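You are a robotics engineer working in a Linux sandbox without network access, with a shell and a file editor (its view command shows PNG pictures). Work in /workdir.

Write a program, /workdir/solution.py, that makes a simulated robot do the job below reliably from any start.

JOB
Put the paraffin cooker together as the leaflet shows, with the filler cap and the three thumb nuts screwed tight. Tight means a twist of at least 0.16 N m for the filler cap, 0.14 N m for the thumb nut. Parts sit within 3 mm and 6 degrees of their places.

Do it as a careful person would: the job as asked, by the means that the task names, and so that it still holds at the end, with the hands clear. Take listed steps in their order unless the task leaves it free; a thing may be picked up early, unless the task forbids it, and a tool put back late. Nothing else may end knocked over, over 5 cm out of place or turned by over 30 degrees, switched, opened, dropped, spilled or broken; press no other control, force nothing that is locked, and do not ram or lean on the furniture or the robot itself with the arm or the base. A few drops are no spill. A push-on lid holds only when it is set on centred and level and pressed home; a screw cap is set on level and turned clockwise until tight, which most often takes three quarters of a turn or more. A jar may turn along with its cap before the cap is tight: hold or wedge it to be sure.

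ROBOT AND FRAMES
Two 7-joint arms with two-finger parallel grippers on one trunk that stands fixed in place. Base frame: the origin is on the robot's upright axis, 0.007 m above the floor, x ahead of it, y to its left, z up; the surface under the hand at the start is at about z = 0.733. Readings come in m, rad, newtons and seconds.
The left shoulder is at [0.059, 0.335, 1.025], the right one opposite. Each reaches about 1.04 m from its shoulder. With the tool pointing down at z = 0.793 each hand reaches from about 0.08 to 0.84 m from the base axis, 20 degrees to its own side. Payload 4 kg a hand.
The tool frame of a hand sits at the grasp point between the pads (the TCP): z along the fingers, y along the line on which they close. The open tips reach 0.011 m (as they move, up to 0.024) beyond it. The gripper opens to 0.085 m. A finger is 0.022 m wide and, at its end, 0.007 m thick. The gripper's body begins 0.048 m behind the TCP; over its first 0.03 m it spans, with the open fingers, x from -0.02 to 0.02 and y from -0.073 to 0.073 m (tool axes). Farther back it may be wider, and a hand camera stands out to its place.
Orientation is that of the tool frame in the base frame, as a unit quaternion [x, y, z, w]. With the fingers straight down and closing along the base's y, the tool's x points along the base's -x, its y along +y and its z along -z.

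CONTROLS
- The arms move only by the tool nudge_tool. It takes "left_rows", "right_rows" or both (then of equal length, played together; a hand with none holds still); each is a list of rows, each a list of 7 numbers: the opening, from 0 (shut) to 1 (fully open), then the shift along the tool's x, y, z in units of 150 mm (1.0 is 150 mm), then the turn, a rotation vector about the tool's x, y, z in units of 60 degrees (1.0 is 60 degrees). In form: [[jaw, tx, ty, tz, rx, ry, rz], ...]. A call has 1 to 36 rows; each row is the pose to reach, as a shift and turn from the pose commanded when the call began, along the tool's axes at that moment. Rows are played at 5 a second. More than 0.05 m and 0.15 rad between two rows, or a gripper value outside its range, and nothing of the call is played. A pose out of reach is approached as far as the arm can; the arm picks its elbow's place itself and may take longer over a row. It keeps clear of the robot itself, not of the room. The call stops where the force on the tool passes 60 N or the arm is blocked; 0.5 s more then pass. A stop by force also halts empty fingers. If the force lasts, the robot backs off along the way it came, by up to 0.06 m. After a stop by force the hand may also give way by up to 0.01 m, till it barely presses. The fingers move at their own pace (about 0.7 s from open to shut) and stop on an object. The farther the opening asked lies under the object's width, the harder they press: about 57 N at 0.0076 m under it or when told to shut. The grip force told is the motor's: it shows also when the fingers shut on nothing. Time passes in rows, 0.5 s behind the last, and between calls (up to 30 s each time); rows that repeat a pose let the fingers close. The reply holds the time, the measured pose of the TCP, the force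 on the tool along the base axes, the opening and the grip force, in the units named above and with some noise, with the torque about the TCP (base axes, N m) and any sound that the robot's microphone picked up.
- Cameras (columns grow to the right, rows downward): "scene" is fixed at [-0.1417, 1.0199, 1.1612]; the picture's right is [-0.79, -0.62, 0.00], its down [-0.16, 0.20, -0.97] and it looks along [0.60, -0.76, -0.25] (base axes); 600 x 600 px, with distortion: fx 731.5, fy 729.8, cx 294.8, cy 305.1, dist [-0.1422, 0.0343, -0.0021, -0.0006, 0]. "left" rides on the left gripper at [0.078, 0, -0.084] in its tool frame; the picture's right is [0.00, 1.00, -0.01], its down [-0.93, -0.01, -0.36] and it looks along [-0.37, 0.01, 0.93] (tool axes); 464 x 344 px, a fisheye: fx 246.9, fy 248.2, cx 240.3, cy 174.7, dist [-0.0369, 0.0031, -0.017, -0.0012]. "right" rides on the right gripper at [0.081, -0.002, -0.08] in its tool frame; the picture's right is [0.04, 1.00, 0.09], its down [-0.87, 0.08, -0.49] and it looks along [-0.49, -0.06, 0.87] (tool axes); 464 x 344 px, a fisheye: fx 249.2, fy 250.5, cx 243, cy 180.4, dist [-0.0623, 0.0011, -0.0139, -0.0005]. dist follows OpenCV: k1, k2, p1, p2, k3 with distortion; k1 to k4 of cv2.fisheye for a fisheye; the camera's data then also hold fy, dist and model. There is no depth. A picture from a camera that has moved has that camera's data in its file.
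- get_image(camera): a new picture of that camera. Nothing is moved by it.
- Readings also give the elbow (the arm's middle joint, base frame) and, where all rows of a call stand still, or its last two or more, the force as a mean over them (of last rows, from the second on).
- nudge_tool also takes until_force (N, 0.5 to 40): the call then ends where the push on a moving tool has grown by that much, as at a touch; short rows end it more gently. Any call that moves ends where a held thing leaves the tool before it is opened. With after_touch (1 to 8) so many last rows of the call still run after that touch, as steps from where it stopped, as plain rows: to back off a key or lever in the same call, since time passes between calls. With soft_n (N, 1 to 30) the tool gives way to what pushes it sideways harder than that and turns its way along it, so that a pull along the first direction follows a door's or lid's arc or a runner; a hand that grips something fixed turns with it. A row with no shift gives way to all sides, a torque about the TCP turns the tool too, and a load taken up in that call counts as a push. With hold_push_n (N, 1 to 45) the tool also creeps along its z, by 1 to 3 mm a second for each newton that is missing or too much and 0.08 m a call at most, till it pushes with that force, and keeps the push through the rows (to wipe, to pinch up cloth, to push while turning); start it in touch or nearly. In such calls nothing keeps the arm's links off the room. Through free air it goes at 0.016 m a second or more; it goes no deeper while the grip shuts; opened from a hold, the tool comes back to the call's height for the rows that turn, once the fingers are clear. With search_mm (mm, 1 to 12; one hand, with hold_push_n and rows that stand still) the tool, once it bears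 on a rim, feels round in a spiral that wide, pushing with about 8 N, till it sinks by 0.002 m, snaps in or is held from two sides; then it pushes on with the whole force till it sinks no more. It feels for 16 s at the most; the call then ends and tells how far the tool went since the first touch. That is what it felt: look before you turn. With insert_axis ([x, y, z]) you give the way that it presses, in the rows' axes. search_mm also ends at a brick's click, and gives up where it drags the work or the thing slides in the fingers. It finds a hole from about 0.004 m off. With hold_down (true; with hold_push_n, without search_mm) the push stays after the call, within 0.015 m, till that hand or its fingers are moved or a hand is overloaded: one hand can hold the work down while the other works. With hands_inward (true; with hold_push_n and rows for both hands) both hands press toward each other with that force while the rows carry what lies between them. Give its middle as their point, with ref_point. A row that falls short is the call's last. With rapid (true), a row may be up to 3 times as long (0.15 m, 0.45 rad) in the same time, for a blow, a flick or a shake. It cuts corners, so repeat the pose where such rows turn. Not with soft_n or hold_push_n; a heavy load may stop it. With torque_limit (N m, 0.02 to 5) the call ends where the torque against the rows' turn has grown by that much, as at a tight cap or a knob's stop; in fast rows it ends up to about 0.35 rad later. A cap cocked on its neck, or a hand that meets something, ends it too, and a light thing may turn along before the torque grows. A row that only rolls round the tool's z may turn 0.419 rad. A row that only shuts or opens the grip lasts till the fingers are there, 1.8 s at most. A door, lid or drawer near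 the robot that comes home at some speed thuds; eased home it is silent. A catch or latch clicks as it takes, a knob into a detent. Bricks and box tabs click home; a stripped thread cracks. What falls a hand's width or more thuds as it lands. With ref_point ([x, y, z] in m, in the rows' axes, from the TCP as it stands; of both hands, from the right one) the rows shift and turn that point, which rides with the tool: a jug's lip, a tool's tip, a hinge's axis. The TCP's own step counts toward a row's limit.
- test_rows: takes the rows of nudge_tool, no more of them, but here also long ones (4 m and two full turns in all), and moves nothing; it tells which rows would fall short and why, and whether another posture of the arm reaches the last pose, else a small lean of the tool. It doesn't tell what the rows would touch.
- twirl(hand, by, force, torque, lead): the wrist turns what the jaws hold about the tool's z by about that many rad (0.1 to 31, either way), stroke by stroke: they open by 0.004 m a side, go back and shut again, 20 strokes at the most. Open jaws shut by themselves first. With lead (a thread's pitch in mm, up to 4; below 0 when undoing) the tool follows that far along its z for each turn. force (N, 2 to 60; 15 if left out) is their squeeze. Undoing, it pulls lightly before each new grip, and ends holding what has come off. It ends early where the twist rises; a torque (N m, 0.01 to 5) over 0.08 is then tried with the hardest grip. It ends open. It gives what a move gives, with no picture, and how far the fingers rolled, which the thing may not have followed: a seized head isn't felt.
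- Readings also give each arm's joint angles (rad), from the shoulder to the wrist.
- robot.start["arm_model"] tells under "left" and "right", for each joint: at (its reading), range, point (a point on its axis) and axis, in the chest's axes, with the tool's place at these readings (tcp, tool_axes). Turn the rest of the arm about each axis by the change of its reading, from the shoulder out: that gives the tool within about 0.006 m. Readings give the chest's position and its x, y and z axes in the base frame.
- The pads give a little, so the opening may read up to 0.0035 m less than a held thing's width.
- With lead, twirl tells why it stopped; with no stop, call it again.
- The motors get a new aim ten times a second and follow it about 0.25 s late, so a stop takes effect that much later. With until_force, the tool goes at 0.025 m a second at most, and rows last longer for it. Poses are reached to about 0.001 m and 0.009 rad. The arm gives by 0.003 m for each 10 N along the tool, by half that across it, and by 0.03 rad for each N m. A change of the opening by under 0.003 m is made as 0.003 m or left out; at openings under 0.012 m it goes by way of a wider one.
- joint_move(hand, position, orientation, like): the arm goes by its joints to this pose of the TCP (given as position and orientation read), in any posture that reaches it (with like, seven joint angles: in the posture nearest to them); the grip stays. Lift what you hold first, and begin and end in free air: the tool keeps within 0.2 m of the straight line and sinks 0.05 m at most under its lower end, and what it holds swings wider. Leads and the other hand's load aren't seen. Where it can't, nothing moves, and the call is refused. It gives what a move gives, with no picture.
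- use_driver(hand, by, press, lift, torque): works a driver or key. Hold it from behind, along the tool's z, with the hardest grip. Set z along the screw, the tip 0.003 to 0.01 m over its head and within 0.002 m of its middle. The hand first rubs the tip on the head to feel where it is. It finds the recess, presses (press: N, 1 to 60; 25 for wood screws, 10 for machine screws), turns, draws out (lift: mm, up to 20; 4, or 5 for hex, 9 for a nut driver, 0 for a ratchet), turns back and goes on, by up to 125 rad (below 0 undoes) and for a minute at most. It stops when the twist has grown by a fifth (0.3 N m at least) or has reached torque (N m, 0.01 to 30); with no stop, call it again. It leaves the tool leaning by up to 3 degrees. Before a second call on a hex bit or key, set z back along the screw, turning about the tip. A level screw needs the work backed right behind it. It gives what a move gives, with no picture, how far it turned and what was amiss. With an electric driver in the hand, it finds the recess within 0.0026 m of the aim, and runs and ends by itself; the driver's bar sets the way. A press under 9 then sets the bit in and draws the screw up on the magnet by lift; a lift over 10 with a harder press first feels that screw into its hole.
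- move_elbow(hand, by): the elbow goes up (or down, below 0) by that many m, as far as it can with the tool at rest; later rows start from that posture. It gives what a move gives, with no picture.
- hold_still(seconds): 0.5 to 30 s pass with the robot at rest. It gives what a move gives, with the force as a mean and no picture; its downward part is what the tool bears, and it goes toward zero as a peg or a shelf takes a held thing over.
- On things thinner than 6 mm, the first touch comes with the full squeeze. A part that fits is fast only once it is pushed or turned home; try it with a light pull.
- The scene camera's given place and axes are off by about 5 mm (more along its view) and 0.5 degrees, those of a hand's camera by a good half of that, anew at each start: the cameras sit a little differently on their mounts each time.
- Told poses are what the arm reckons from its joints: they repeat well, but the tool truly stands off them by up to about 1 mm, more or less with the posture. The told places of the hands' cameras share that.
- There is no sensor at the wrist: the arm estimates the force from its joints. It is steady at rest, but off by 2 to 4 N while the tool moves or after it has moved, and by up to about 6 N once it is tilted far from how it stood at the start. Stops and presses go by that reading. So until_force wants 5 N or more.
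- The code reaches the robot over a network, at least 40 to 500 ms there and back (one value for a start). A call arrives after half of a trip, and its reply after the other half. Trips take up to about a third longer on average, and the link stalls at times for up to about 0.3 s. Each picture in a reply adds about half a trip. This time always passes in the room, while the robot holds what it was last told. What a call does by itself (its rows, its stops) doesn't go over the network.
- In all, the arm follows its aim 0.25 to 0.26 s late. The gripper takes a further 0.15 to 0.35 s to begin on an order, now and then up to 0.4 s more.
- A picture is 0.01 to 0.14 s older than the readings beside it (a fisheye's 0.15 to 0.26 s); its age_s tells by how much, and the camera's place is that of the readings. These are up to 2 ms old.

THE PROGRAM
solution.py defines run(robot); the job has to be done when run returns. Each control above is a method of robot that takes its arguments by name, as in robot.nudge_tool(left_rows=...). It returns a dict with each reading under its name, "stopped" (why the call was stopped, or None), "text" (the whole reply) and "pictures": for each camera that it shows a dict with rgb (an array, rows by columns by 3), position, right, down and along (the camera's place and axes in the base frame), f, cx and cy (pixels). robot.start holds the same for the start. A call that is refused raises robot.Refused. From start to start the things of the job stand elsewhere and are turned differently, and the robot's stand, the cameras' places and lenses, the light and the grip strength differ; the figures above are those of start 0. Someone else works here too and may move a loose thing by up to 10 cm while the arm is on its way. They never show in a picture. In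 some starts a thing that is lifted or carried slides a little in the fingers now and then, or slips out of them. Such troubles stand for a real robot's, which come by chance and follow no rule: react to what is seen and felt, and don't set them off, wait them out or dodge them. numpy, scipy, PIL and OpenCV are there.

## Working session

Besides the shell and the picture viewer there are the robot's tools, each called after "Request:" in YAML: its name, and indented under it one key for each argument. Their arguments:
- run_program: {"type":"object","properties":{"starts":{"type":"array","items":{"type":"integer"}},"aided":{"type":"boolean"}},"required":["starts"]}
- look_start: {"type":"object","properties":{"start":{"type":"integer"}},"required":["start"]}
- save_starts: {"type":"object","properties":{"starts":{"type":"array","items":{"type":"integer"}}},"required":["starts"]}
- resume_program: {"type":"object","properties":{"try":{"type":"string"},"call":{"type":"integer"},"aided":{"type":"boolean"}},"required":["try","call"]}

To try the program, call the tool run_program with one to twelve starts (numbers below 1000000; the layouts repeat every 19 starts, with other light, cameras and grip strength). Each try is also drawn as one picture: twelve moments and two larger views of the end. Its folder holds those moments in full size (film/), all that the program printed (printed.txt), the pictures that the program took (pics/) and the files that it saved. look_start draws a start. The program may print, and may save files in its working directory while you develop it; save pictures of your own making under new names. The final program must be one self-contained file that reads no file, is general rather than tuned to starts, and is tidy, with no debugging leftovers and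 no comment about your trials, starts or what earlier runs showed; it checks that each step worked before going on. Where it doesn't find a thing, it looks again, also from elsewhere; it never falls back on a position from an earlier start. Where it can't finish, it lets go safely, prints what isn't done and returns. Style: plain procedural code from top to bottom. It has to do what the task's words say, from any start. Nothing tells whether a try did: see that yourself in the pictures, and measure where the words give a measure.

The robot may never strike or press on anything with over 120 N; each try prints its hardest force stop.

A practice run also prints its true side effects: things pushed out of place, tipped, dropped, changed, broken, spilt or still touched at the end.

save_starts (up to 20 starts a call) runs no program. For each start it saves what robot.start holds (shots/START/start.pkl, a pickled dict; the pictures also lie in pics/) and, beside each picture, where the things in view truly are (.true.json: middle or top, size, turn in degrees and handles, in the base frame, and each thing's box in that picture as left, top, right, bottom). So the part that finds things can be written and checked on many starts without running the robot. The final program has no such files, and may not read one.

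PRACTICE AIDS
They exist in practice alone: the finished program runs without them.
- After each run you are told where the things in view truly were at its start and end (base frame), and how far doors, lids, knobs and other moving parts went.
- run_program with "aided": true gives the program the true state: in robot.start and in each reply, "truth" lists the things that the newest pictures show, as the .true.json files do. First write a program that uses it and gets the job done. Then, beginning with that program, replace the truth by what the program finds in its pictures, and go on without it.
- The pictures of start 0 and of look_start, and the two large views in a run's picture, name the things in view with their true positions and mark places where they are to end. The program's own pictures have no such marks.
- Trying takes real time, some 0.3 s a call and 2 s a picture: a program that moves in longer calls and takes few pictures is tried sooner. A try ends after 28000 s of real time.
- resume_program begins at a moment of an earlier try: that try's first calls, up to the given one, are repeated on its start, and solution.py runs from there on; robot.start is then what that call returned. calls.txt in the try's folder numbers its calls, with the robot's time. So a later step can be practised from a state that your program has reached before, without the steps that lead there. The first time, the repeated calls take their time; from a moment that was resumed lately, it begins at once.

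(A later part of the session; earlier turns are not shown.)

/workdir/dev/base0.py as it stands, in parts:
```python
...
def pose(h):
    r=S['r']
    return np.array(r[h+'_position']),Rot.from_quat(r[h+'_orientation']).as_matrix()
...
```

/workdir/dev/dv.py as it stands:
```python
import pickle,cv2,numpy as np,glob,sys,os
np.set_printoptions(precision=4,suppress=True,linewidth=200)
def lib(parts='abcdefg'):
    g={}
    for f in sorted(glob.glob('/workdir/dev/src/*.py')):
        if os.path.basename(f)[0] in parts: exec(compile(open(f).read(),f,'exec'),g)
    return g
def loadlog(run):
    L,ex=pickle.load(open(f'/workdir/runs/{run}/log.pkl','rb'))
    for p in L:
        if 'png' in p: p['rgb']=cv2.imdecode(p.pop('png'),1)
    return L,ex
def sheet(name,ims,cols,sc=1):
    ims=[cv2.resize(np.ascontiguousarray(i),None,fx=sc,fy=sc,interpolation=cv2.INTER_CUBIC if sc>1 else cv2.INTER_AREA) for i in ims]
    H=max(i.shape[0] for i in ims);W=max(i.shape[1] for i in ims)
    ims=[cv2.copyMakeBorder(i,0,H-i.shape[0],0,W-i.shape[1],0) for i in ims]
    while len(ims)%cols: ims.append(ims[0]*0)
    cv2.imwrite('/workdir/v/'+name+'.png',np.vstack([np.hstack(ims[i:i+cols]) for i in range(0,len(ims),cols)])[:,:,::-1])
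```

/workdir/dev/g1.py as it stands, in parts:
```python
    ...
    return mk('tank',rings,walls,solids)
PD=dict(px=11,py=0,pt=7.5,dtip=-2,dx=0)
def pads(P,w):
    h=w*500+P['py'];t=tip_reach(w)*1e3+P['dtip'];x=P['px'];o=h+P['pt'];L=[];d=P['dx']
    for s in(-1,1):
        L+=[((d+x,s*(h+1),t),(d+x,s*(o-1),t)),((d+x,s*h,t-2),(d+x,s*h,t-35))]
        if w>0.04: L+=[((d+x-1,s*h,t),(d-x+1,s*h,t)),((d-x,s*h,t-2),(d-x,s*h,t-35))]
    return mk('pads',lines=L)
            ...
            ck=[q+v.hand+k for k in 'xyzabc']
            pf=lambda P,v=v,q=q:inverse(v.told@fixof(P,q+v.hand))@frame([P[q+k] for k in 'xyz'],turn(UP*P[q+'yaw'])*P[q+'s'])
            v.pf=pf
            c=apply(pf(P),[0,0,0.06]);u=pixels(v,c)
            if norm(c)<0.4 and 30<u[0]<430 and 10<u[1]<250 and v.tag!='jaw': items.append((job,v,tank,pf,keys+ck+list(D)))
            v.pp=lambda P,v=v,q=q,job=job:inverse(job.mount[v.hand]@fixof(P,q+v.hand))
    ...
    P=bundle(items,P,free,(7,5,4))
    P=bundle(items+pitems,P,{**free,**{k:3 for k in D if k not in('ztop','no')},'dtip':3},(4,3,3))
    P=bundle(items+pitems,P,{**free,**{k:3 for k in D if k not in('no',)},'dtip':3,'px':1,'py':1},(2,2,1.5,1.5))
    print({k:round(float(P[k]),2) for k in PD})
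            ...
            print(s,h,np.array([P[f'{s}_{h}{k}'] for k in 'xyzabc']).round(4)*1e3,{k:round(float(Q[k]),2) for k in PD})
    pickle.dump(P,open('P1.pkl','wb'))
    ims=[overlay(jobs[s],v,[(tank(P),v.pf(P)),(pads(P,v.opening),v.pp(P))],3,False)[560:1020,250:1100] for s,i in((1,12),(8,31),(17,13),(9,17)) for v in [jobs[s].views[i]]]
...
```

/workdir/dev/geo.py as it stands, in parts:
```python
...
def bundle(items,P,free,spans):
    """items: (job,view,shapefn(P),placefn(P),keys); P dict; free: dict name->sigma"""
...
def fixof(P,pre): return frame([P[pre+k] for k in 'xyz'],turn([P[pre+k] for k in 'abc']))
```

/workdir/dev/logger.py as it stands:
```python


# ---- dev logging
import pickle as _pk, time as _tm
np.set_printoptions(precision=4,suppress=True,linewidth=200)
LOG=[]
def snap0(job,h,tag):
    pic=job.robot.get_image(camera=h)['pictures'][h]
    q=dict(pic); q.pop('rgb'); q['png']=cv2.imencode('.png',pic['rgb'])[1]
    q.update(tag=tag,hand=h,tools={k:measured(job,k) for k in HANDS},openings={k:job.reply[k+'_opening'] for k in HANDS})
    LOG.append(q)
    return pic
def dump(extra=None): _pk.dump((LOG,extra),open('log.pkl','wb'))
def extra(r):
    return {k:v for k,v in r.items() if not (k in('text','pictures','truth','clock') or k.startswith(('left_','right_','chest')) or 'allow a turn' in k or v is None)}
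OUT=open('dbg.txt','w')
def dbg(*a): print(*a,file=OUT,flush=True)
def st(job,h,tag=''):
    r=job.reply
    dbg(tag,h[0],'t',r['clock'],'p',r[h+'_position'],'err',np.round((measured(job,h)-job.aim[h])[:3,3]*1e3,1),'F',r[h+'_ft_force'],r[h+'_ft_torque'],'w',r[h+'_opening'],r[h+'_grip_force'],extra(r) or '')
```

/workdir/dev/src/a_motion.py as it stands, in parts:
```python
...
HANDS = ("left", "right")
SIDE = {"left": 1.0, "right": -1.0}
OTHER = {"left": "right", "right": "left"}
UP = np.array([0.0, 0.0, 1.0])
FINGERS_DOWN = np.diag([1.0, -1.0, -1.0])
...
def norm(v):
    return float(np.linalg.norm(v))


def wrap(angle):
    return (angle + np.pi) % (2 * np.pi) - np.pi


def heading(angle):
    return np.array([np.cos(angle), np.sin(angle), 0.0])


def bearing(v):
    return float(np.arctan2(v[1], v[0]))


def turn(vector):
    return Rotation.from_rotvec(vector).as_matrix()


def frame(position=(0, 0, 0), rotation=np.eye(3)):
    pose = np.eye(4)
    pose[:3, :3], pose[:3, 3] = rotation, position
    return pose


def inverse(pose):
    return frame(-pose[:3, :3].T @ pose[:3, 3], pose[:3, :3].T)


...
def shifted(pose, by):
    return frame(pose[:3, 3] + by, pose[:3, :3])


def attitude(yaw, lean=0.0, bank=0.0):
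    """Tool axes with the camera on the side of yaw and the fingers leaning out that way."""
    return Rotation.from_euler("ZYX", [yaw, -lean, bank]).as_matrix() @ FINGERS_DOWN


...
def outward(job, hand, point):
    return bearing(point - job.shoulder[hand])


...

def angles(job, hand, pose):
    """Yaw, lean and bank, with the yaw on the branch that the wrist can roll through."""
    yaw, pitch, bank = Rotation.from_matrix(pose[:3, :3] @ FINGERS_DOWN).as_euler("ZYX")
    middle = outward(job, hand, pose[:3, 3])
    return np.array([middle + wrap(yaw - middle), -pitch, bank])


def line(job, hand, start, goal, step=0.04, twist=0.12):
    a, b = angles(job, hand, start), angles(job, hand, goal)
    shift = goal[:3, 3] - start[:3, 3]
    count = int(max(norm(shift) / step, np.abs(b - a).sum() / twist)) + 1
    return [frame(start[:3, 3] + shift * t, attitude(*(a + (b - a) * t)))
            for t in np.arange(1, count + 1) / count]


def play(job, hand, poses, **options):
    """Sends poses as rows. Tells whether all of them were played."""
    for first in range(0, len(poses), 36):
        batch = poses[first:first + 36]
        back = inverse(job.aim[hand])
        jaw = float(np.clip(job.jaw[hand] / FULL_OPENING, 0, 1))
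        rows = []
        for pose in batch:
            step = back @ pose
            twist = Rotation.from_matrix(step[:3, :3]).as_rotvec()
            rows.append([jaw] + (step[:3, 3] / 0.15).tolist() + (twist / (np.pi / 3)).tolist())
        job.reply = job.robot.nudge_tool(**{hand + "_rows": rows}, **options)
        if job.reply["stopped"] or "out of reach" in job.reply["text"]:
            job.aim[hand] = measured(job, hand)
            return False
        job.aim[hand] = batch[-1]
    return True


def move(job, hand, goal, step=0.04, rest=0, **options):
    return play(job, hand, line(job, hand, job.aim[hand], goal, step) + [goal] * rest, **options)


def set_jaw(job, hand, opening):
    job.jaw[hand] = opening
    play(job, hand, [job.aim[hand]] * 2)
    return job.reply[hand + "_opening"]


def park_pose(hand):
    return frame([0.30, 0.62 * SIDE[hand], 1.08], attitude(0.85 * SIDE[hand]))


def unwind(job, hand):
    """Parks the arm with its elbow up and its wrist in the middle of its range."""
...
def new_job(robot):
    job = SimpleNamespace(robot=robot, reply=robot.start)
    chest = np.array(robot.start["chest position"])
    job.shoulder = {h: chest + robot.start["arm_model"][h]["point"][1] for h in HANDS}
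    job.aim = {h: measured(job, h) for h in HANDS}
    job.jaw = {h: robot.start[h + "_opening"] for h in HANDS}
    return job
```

View /workdir/v/a.png

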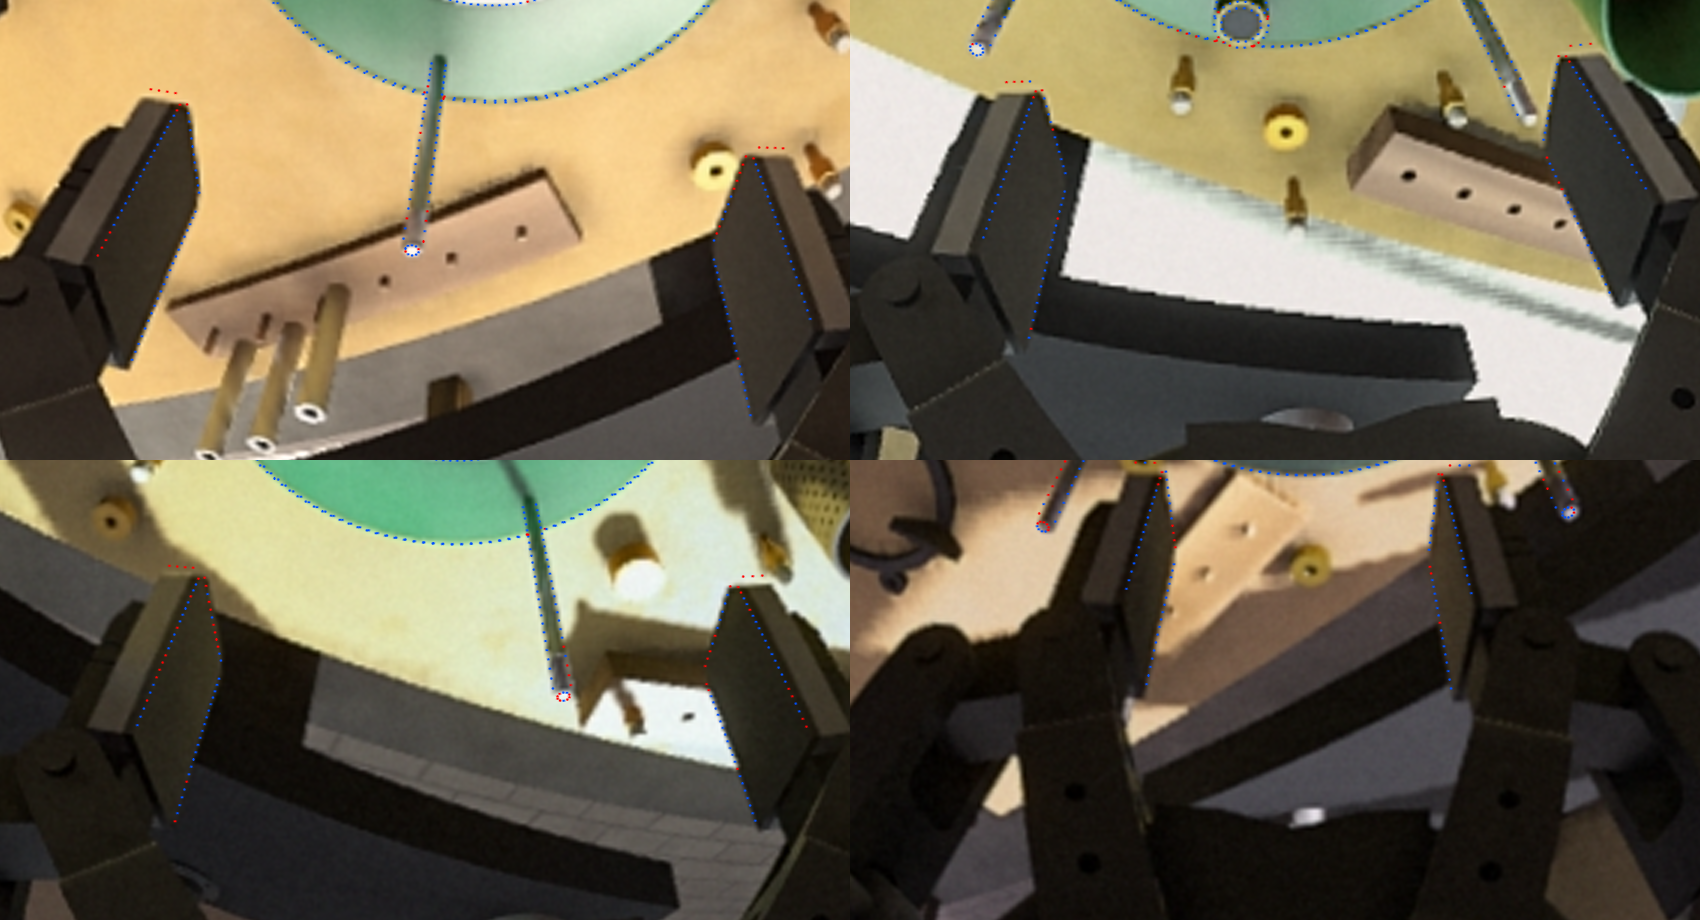

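```bash
cd /workdir/dev; python3 - <<'E'
s=open('g1.py').read()
import re
s=re.sub(r"\nD=dict.*","\nD=dict(R1=100.7,z1=59.9,R2=105.2,z2=53.5,ro=57.17,ri=51.87,zr=67.9,rb=21.95,zb=67.9,tc=37.4,to=6.9,ti=4.1,zt=80,zf=79.8,nc=86.1,no=10.7,ni=8.9,zn=70,rc=86.2,rr=2.7,ztop=169.2)",s)
s=s.replace("dtip=-2,","dtip=0,cor=1.2,").replace("((d+x,s*(h+1),t),(d+x,s*(o-1),t))","((d+x-P['cor'],s*(h+1),t-P['cor']),(d+x-P['cor'],s*(o-1),t-P['cor']))")
s=s.replace("pf=lambda P,v=v,q=q:inverse(v.told@fixof(P,q+v.hand))","v.k=[f'{q}v{id(v)}{k}' for k in 'xyz']; P.update({k:0 for k in v.k})\n            pf=lambda P,v=v,q=q:inverse(shifted(v.told,[P[k] for k in v.k])@fixof(P,q+v.hand))")
s=s.replace("keys+ck+list(D))","keys+ck+list(D)+v.k)")
s=s.replace("    P=bundle(items+pitems,P,{**free,**{k:3 for k in D if k not in('ztop','no')},'dtip':3},(4,3,3))","    free.update({k:0.0005 for i in items for k in i[1].k})\n    P=bundle(items+pitems,P,{**free,'cor':1},(4,3,2))")
s=s.replace("'px':1,'py':1}","'px':1,'py':1,'cor':1}")
s=s.replace("    pickle.dump","    for i in items:\n        if i[0] in (jobs[1],jobs[17]): print(i[1].hand[0],i[1].tag,i[1].told[:2,3].round(2),np.round([P[k]*1e3 for k in i[1].k],2))\n    pickle.dump")
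open('g1.py','w').write(s.replace("if i[0] in (jobs[1],jobs[17])","if i[0] is jobs[1] or i[0] is jobs[17]"))
E
time python3 g1.py | grep -v "^n ... "
```

```text
84
n 76307 med res 0.3157256196282374
n 84829 med res 0.17946271304374184
n 84837 med res 0.16652586876172742
{'px': 10.9, 'py': 0.02, 'pt': 7.5, 'dtip': 0.05, 'cor': 1.45, 'dx': 0.0}
{'R1': 100.64, 'z1': 60.06, 'R2': 105.18, 'z2': 53.77, 'ro': 57.2, 'ri': 51.89, 'zr': 67.94, 'rb': 21.96, 'zb': 67.97, 'tc': 37.41, 'to': 6.94, 'ti': 4.05, 'zt': 80.09, 'zf': 79.86, 'nc': 84.59, 'no': 10.7, 'ni': 7.87, 'zn': 71.06, 'rc': 86.28, 'rr': 2.67, 'ztop': 169.24}
1 left [-2.8 -1.6 -1.3  5.1 -2.  -0.8] {'px': 10.93, 'py': 0.01, 'pt': 7.5, 'dtip': 0.03, 'cor': 1.45, 'dx': 0.03}
1 right [-0.5  0.4  0.7 -2.4  1.9 -3. ] {'px': 10.89, 'py': -0.06, 'pt': 7.5, 'dtip': 0.47, 'cor': 1.45, 'dx': 0.13}
3 left [-1.3 -0.1 -1.1  0.4  2.5  2.8] {'px': 10.81, 'py': 0.05, 'pt': 7.5, 'dtip': 0.04, 'cor': 1.45, 'dx': 0.01}
3 right [ 1.6  2.6 -0.4  3.8 -1.   1.7] {'px': 10.89, 'py': -0.11, 'pt': 7.5, 'dtip': -0.31, 'cor': 1.45, 'dx': 0.25}
8 left [-0.1  0.3  1.  -0.2  6.1 -2.8] {'px': 10.93, 'py': -0.03, 'pt': 7.5, 'dtip': -0.13, 'cor': 1.45, 'dx': 0.11}
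8 right [-5.2  2.1 -2.3  4.2  3.1 -4.9] {'px': 10.95, 'py': 0.04, 'pt': 7.5, 'dtip': 0.07, 'cor': 1.45, 'dx': -0.03}
9 left [ 2.2  2.2 -2.6  1.3  2.4  4.4] {'px': 10.87, 'py': 0.07, 'pt': 7.5, 'dtip': 0.1, 'cor': 1.45, 'dx': -0.09}
9 right [-2.8  3.1  4.1 -4.3 -0.4 -2.2] {'px': 10.89, 'py': -0.06, 'pt': 7.5, 'dtip': -0.15, 'cor': 1.45, 'dx': 0.16}
17 left [-1.1 -1.4 -1.5 -2.2  5.5  0.7] {'px': 10.92, 'py': 0.01, 'pt': 7.5, 'dtip': 0.11, 'cor': 1.45, 'dx': 0.03}
17 right [ 4.   0.6 -0.7 -0.5 -0.7 -1.2] {'px': 10.99, 'py': 0.39, 'pt': 7.5, 'dtip': 0.84, 'cor': 1.45, 'dx': -0.75}
0 left [-4.8 -0.5  0.9  5.5  1.7  0.1] {'px': 10.76, 'py': -0.0, 'pt': 7.5, 'dtip': -0.2, 'cor': 1.45, 'dx': 0.05}
0 right [-2.6  1.   2.  -2.5  4.6 -2.8] {'px': 10.9, 'py': 0.09, 'pt': 7.5, 'dtip': 0.19, 'cor': 1.45, 'dx': -0.12}
l survey [0.55 0.08] [ 0.75 -0.55 -0.68]
l roll [ 0.59 -0.1 ] [ 0.15  0.02 -0.9 ]
l roll [ 0.6  -0.02] [ 0.6  -0.04 -0.97]
l roll [0.55 0.03] [ 0.56  0.2  -0.67]
l roll [ 0.45 -0.08] [ 0.21 -0.16 -0.99]
l roll [ 0.52 -0.13] [ 0.14 -0.2  -0.73]
r survey [ 0.55 -0.07] [-0.25 -0.02 -0.92]
r survey [ 0.55 -0.25] [-0.39  0.47 -0.14]
r roll [ 0.61 -0.02] [-0.05  0.01 -0.53]
r roll [0.54 0.02] [-0.17  0.47 -0.89]
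r roll [ 0.47 -0.02] [-0.59  0.47 -0.89]
r roll [ 0.55 -0.15] [-0.53 -0.17 -0.8 ]
r roll [ 0.62 -0.1 ] [-0.43 -0.49 -0.87]
l survey [0.55 0.09] [-0.14 -0.52 -0.41]
l survey [0.55 0.27] [ 0.01 -0.48 -0.83]
l roll [0.64 0.04] [-0.44 -0.69 -0.4 ]
l roll [0.63 0.11] [-0.49 -0.37 -0.41]
l roll [0.57 0.15] [-0.27 -0.18 -0.64]
l roll [0.51 0.02] [-0.87 -0.47 -0.13]
l roll [ 0.58 -0.01] [-0.51 -0.9  -0.34]
r survey [ 0.55 -0.08] [0.72 0.19 0.57]
r survey [ 0.71 -0.08] [-0.05  0.57  0.15]
r roll [0.61 0.1 ] [ 0.07  0.53 -0.52]
r roll [0.53 0.13] [ 0.83  0.25 -0.18]
r roll [0.47 0.08] [0.96 1.16 0.3 ]
r roll [ 0.57 -0.03] [ 0.18  0.48 -0.06]
r roll [0.62 0.02] [-0.    0.42 -0.57]
real	0m35.579s
user	0m41.283s
sys	0m2.938s
```

```bash
cd /workdir; python3 - <<'E'
s=open('dev/src/a_motion.py').read()
a=s.index("def angles(");b=s.index("def play(")
s=s[:a]+'''def angles(job, hand, pose):
    """The tool's swing off the vertical and its yaw, on the branch that the wrist can roll through."""
    axis = np.cross(-UP, pose[:3, 2])
    swing = axis / (norm(axis) + 1e-12) * np.arctan2(norm(axis), -pose[2, 2])
    yaw = bearing(turn(-swing) @ pose[:3, 0])
    middle = outward(job, hand, pose[:3, 3])
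    return np.array([swing[0], swing[1], middle + wrap(yaw - middle)])


def line(job, hand, start, goal, step=0.04, twist=0.13):
    a, b = angles(job, hand, start), angles(job, hand, goal)
    shift = goal[:3, 3] - start[:3, 3]
    count = int(max(norm(shift) / step, (norm((b - a)[:2]) + abs((b - a)[2])) / twist)) + 1
    poses = []
    for t in np.arange(1, count + 1) / count:
        x, y, yaw = a + (b - a) * t
        poses.append(frame(start[:3, 3] + shift * t, turn([x, y, 0]) @ attitude(yaw)))
    return poses


'''+s[b:]
s=s.replace('''def attitude(yaw, lean=0.0, bank=0.0):''','def attitude(yaw, lean=0.0):').replace('''Rotation.from_euler("ZYX", [yaw, -lean, bank]).as_matrix() @ FINGERS_DOWN''','''turn(yaw * UP) @ turn([0, -lean, 0]) @ FINGERS_DOWN''')
open('dev/src/a_motion.py','w').write(s)
E
cat dev/src/*.py dev/logger.py > solution.py; cat >> solution.py <<'E'
def run(robot):
    job=new_job(robot); Z=0.7495
    for h in HANDS: unwind(job,h)
    # name, centre, grasp offset, tip height, opening, yaw, top
    parts={'right':[('wick',(0.459,-0.517),0,0.020,0.035,0,0.041),('cap',(0.643,-0.452),0,0.003,0.045,1.3,0.016),('spreader',(0.461,-0.392),0,0.015,0.03,1.57,0.025),
            ('narrow',(0.459,-0.298),0,0.058,0.075,0,0.083),('wide',(0.629,-0.561),0.0485,0.065,0.03,0,0.083),('chimney',(0.706,-0.343),0.061,0.068,0.03,0,0.086)],
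           'left':[('spacer',(0.363,0.235),0,0.078,0.03,1.57,0.102),('nut',(0.506,0.301),0,0.003,0.05,0,0.015),('stand',(0.698,0.188),None,0,0,0,0.028)]}
    for h in HANDS[::-1]:
        o=OTHER[h]
        move(job,o,frame([0.5,0.25*SIDE[o],1.08],attitude(-1.57*SIDE[o],0.3)))
        far=frame([0.5,0.2*SIDE[o],1.02],attitude(-1.57*SIDE[o],1.8))
        move(job,o,far); st(job,o)
        for name,c,off,tip,w,yaw,top in parts[h]:
            c=np.array([*c,Z]); job.jaw[h]=0.085
            H=max(0.125,top+0.04) if name not in('nut','stand','wick') else 0.06
            move(job,h,frame(c+0.24*UP,attitude(0)))
            for y,back in((0,0.07),(1.5,0.02),(-1.5,0.02),(0,-0.02)):
                move(job,h,frame(c+H*UP-back*heading(y),attitude(y)),rest=2); st(job,h); snap0(job,h,name)
            if off is None: move(job,h,shifted(job.aim[h],0.2*UP)); continue
            R=attitude(yaw); g=frame(c+(tip+0.024)*UP+off*heading(yaw+np.pi/2),R)
            job.jaw[h]=w
            move(job,h,frame([*g[:2,3],Z+0.15],R)); move(job,h,shifted(g,0.02*UP),step=0.02); move(job,h,g,step=0.005,until_force=10); st(job,h,name); snap0(job,h,name+' open')
            set_jaw(job,h,0); st(job,h,'shut'); snap0(job,h,name+' shut')
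            move(job,h,frame([*g[:2,3],1.08],R),step=0.02)
            show=np.array([0.5,-0.06*SIDE[o],1.085+tip*0.7])
            move(job,h,frame(show,attitude(1.57*SIDE[o])),rest=2); st(job,h,'show'); snap0(job,h,name+' held')
            move(job,o,shifted(far,[0,-SIDE[o]*(0.18-off*0.8),0]),rest=2); st(job,o); snap0(job,o,name+' side')
            move(job,h,frame(show-[0,SIDE[o]*(0.02+tip*0.8),tip*0.4],attitude(1.57*SIDE[o],1.0)),rest=2); st(job,h); snap0(job,o,name+' under')
            move(job,h,frame(show,attitude(1.57*SIDE[o])))
            move(job,o,far)
            move(job,h,frame([*g[:2,3],1.08],R)); move(job,h,shifted(g,0.01*UP),step=0.02); move(job,h,g,step=0.003,until_force=8); st(job,h,'down')
            set_jaw(job,h,w); move(job,h,frame([*g[:2,3],1.0],R))
        move(job,h,park_pose(h)); move(job,o,frame([0.5,0.25*SIDE[o],1.08],attitude(-1.57*SIDE[o],0.3))); move(job,o,park_pose(o))
    h='left'; n=np.array([0.543,-0.066,Z])+0.087*heading(np.radians(73)); job.jaw[h]=0.085
    move(job,h,frame(n+0.22*UP,attitude(1.27)))
    for H,b in((0.14,0.0),(0.11,0.0),(0.11,-0.03)):
        set_jaw(job,h,0.05); move(job,h,frame(n+H*UP-b*heading(1.27),attitude(1.27)),rest=2); snap0(job,h,'neck')
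    move(job,h,frame(n+0.22*UP,attitude(1.27)))
    dump()
E
```

```text
(no output)
```

Request:
run_program:
  starts: [1]
  aided: true

```text
start 1: the program ran to its end; ended at 524 s after 265 calls; force stops 0; side effects: none; picture: runs/006_start1/film.png
truly, at the start (base frame, m): paraffin cooker tank middle [0.543, -0.066, 0.836], turned 163.0 degrees; wick middle [0.306, -0.111, 0.77], turned 169.0 degrees; wick middle [0.38, -0.145, 0.77], turned 2.0 degrees; wick middle [0.544, -0.349, 0.77], turned 155.0 degrees; wick middle [0.298, -0.198, 0.77], turned -21.0 degrees; wick middle [0.459, -0.517, 0.77], turned 67.0 degrees; wick middle [0.506, -0.567, 0.77], turned -135.0 degrees; narrow burner sleeve middle [0.459, -0.298, 0.791], turned -68.0 degrees; wide burner sleeve middle [0.629, -0.561, 0.791], turned -24.0 degrees; cooker chimney middle [0.706, -0.343, 0.792], turned 88.0 degrees; flame spreader middle [0.461, -0.392, 0.762], turned 23.0 degrees; pot stand middle [0.698, 0.188, 0.764], turned 153.0 degrees; spacer middle [0.363, 0.235, 0.806], turned 63.0 degrees; spacer middle [0.362, 0.194, 0.806], turned 125.0 degrees; spacer middle [0.374, 0.149, 0.806], turned -169.0 degrees; filler cap middle [0.643, -0.452, 0.757], turned 58.0 degrees
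truly, at the end (base frame, m): paraffin cooker tank middle [0.543, -0.066, 0.836], turned 163.0 degrees; wick middle [0.306, -0.111, 0.77], turned 169.0 degrees; wick middle [0.38, -0.145, 0.77], turned 2.0 degrees; wick middle [0.544, -0.349, 0.77], turned 155.0 degrees; wick middle [0.298, -0.198, 0.77], turned -21.0 degrees; wick middle [0.459, -0.515, 0.77], turned 69.0 degrees; wick middle [0.506, -0.567, 0.77], turned -135.0 degrees; narrow burner sleeve middle [0.459, -0.296, 0.791], turned -68.0 degrees; wide burner sleeve middle [0.628, -0.559, 0.791], turned -25.0 degrees; cooker chimney middle [0.708, -0.344, 0.792], turned 88.0 degrees; flame spreader middle [0.46, -0.392, 0.762], turned 23.0 degrees; pot stand middle [0.698, 0.188, 0.764], turned 153.0 degrees; spacer middle [0.363, 0.235, 0.806], turned 62.0 degrees; spacer middle [0.362, 0.194, 0.806], turned 125.0 degrees; spacer middle [0.374, 0.149, 0.806], turned -169.0 degrees; filler cap middle [0.641, -0.451, 0.757], turned 58.0 degrees
```

```bash
cd /workdir/dev; grep -E "shut|\{" ../runs/006_start1/dbg.txt | cut -c1-330; python3 - <<'E'
from dv import *
L,_=loadlog('006_start1')
sheet('a',[p['rgb'][:260,82:382] for p in L if p['tag'].split()[-1] in('side','under')],4,1.5)
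E
```

```text
shut r t 49.7 p [0.459, -0.5158, 0.7938] err [0.  1.2 0.3] F [0.9, -0.5, -0.4] [-0.09, 0.26, -0.03] w 0.0125 56.6 
shut r t 103.4 p [0.6424, -0.4501, 0.7764] err [-0.6  1.9 -0.1] F [1.3, 0.4, -0.7] [-0.25, 0.08, 0.13] w 0.0289 56.3 
shut r t 159.1 p [0.4599, -0.3904, 0.7886] err [-1.1  1.6  0.1] F [0.7, -0.8, -0.5] [0.04, 0.09, 0.06] w 0.0144 56.9 
shut r t 210.8 p [0.4581, -0.2966, 0.8318] err [-0.9  1.4  0.3] F [1.0, 0.2, -0.4] [-0.07, 0.11, 0.16] w 0.0538 55.8 
shut r t 261.7 p [0.6287, -0.5103, 0.838] err [-0.3  2.2 -0.5] F [0.0, -0.3, 0.0] [-0.03, 0.01, 0.15] w 0.0027 50.9 
shut r t 315.1 p [0.7048, -0.2793, 0.8415] err [-1.2  2.7  0. ] F [0.6, 0.2, -1.3] [-0.22, 0.05, 0.21] w 0.0027 51.9 
shut l t 390.5 p [0.3633, 0.2347, 0.8513] err [ 0.3 -0.3 -0.2] F [-0.3, -1.6, 0.6] [0.06, -0.08, 0.3] w 0.0144 57.3 
shut l t 447.5 p [0.5065, 0.3013, 0.7764] err [ 0.5  0.3 -0.1] F [0.6, -0.5, 0.5] [0.1, 0.06, 0.06] w 0.023 57.5 
```

View /workdir/v/a.png

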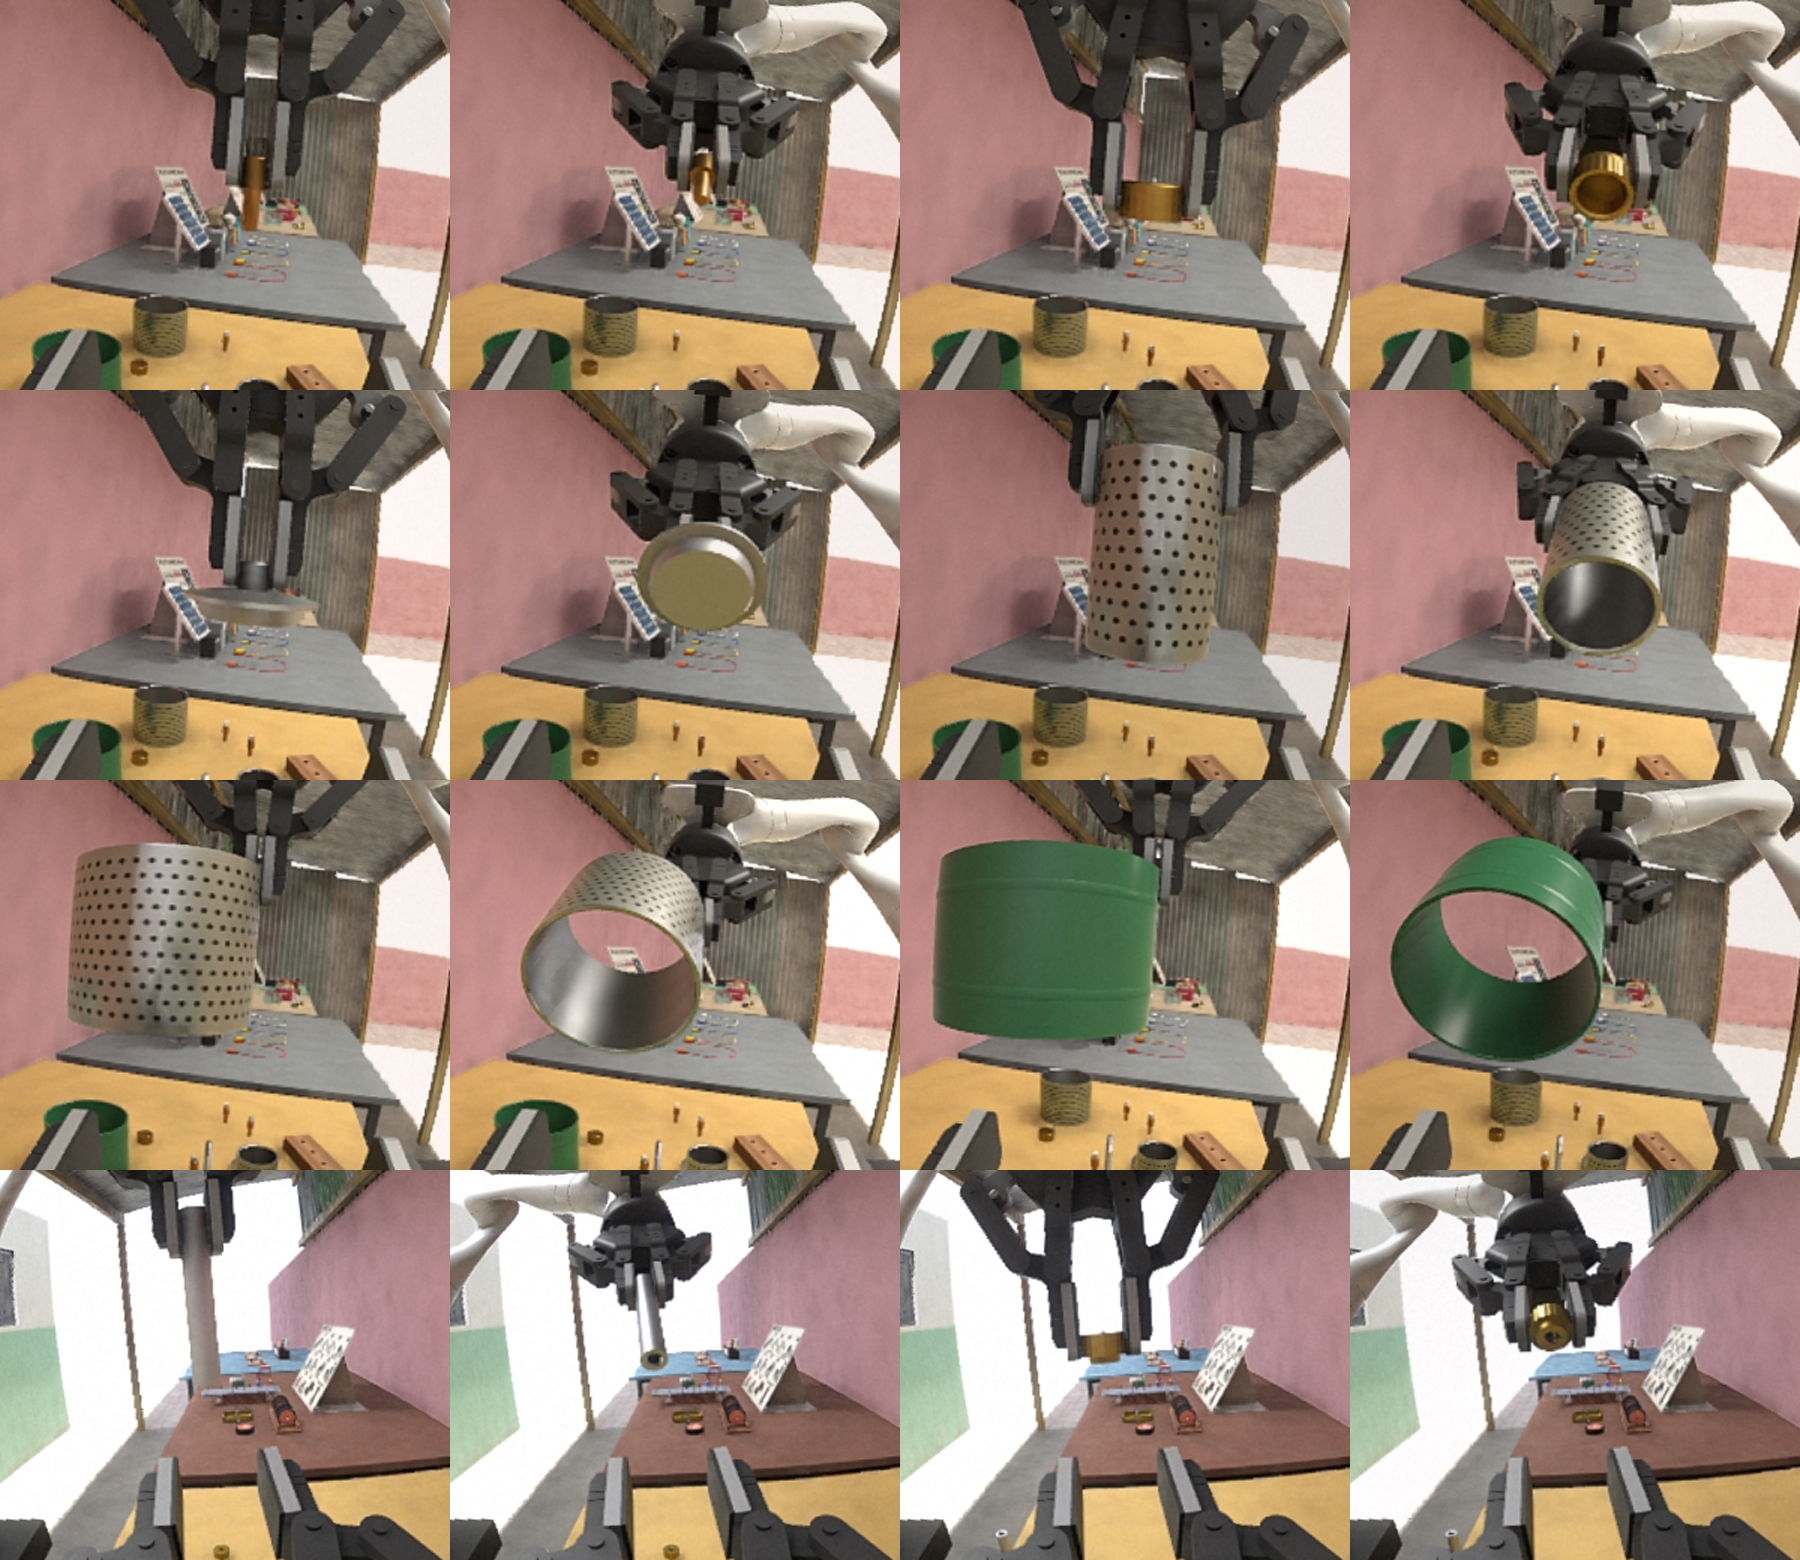

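```bash
cd /workdir/dev; python3 - <<'E'
from dv import *
L,_=loadlog('006_start1')
T=lambda t,i=0:[p for p in L if p['tag']==t][i]['rgb']
ims=[T(n+' '+k)[150:290,170:310] for k in('open','shut') for n in('wick','cap','spreader','spacer','nut')]
ims+=[T('wick side')[50:190,180:320],T('spreader side')[50:190,180:320],T('neck',1)[110:250,170:310],T('neck',2)[160:300,170:310],T('stand',0)[30:170,230:370]]
sheet('a',ims,5,2.6)
sheet('b',[T('narrow held'),T('wide held'),T('chimney held'),T('stand',1)],4,1)
E
```

```text
(no output)
```

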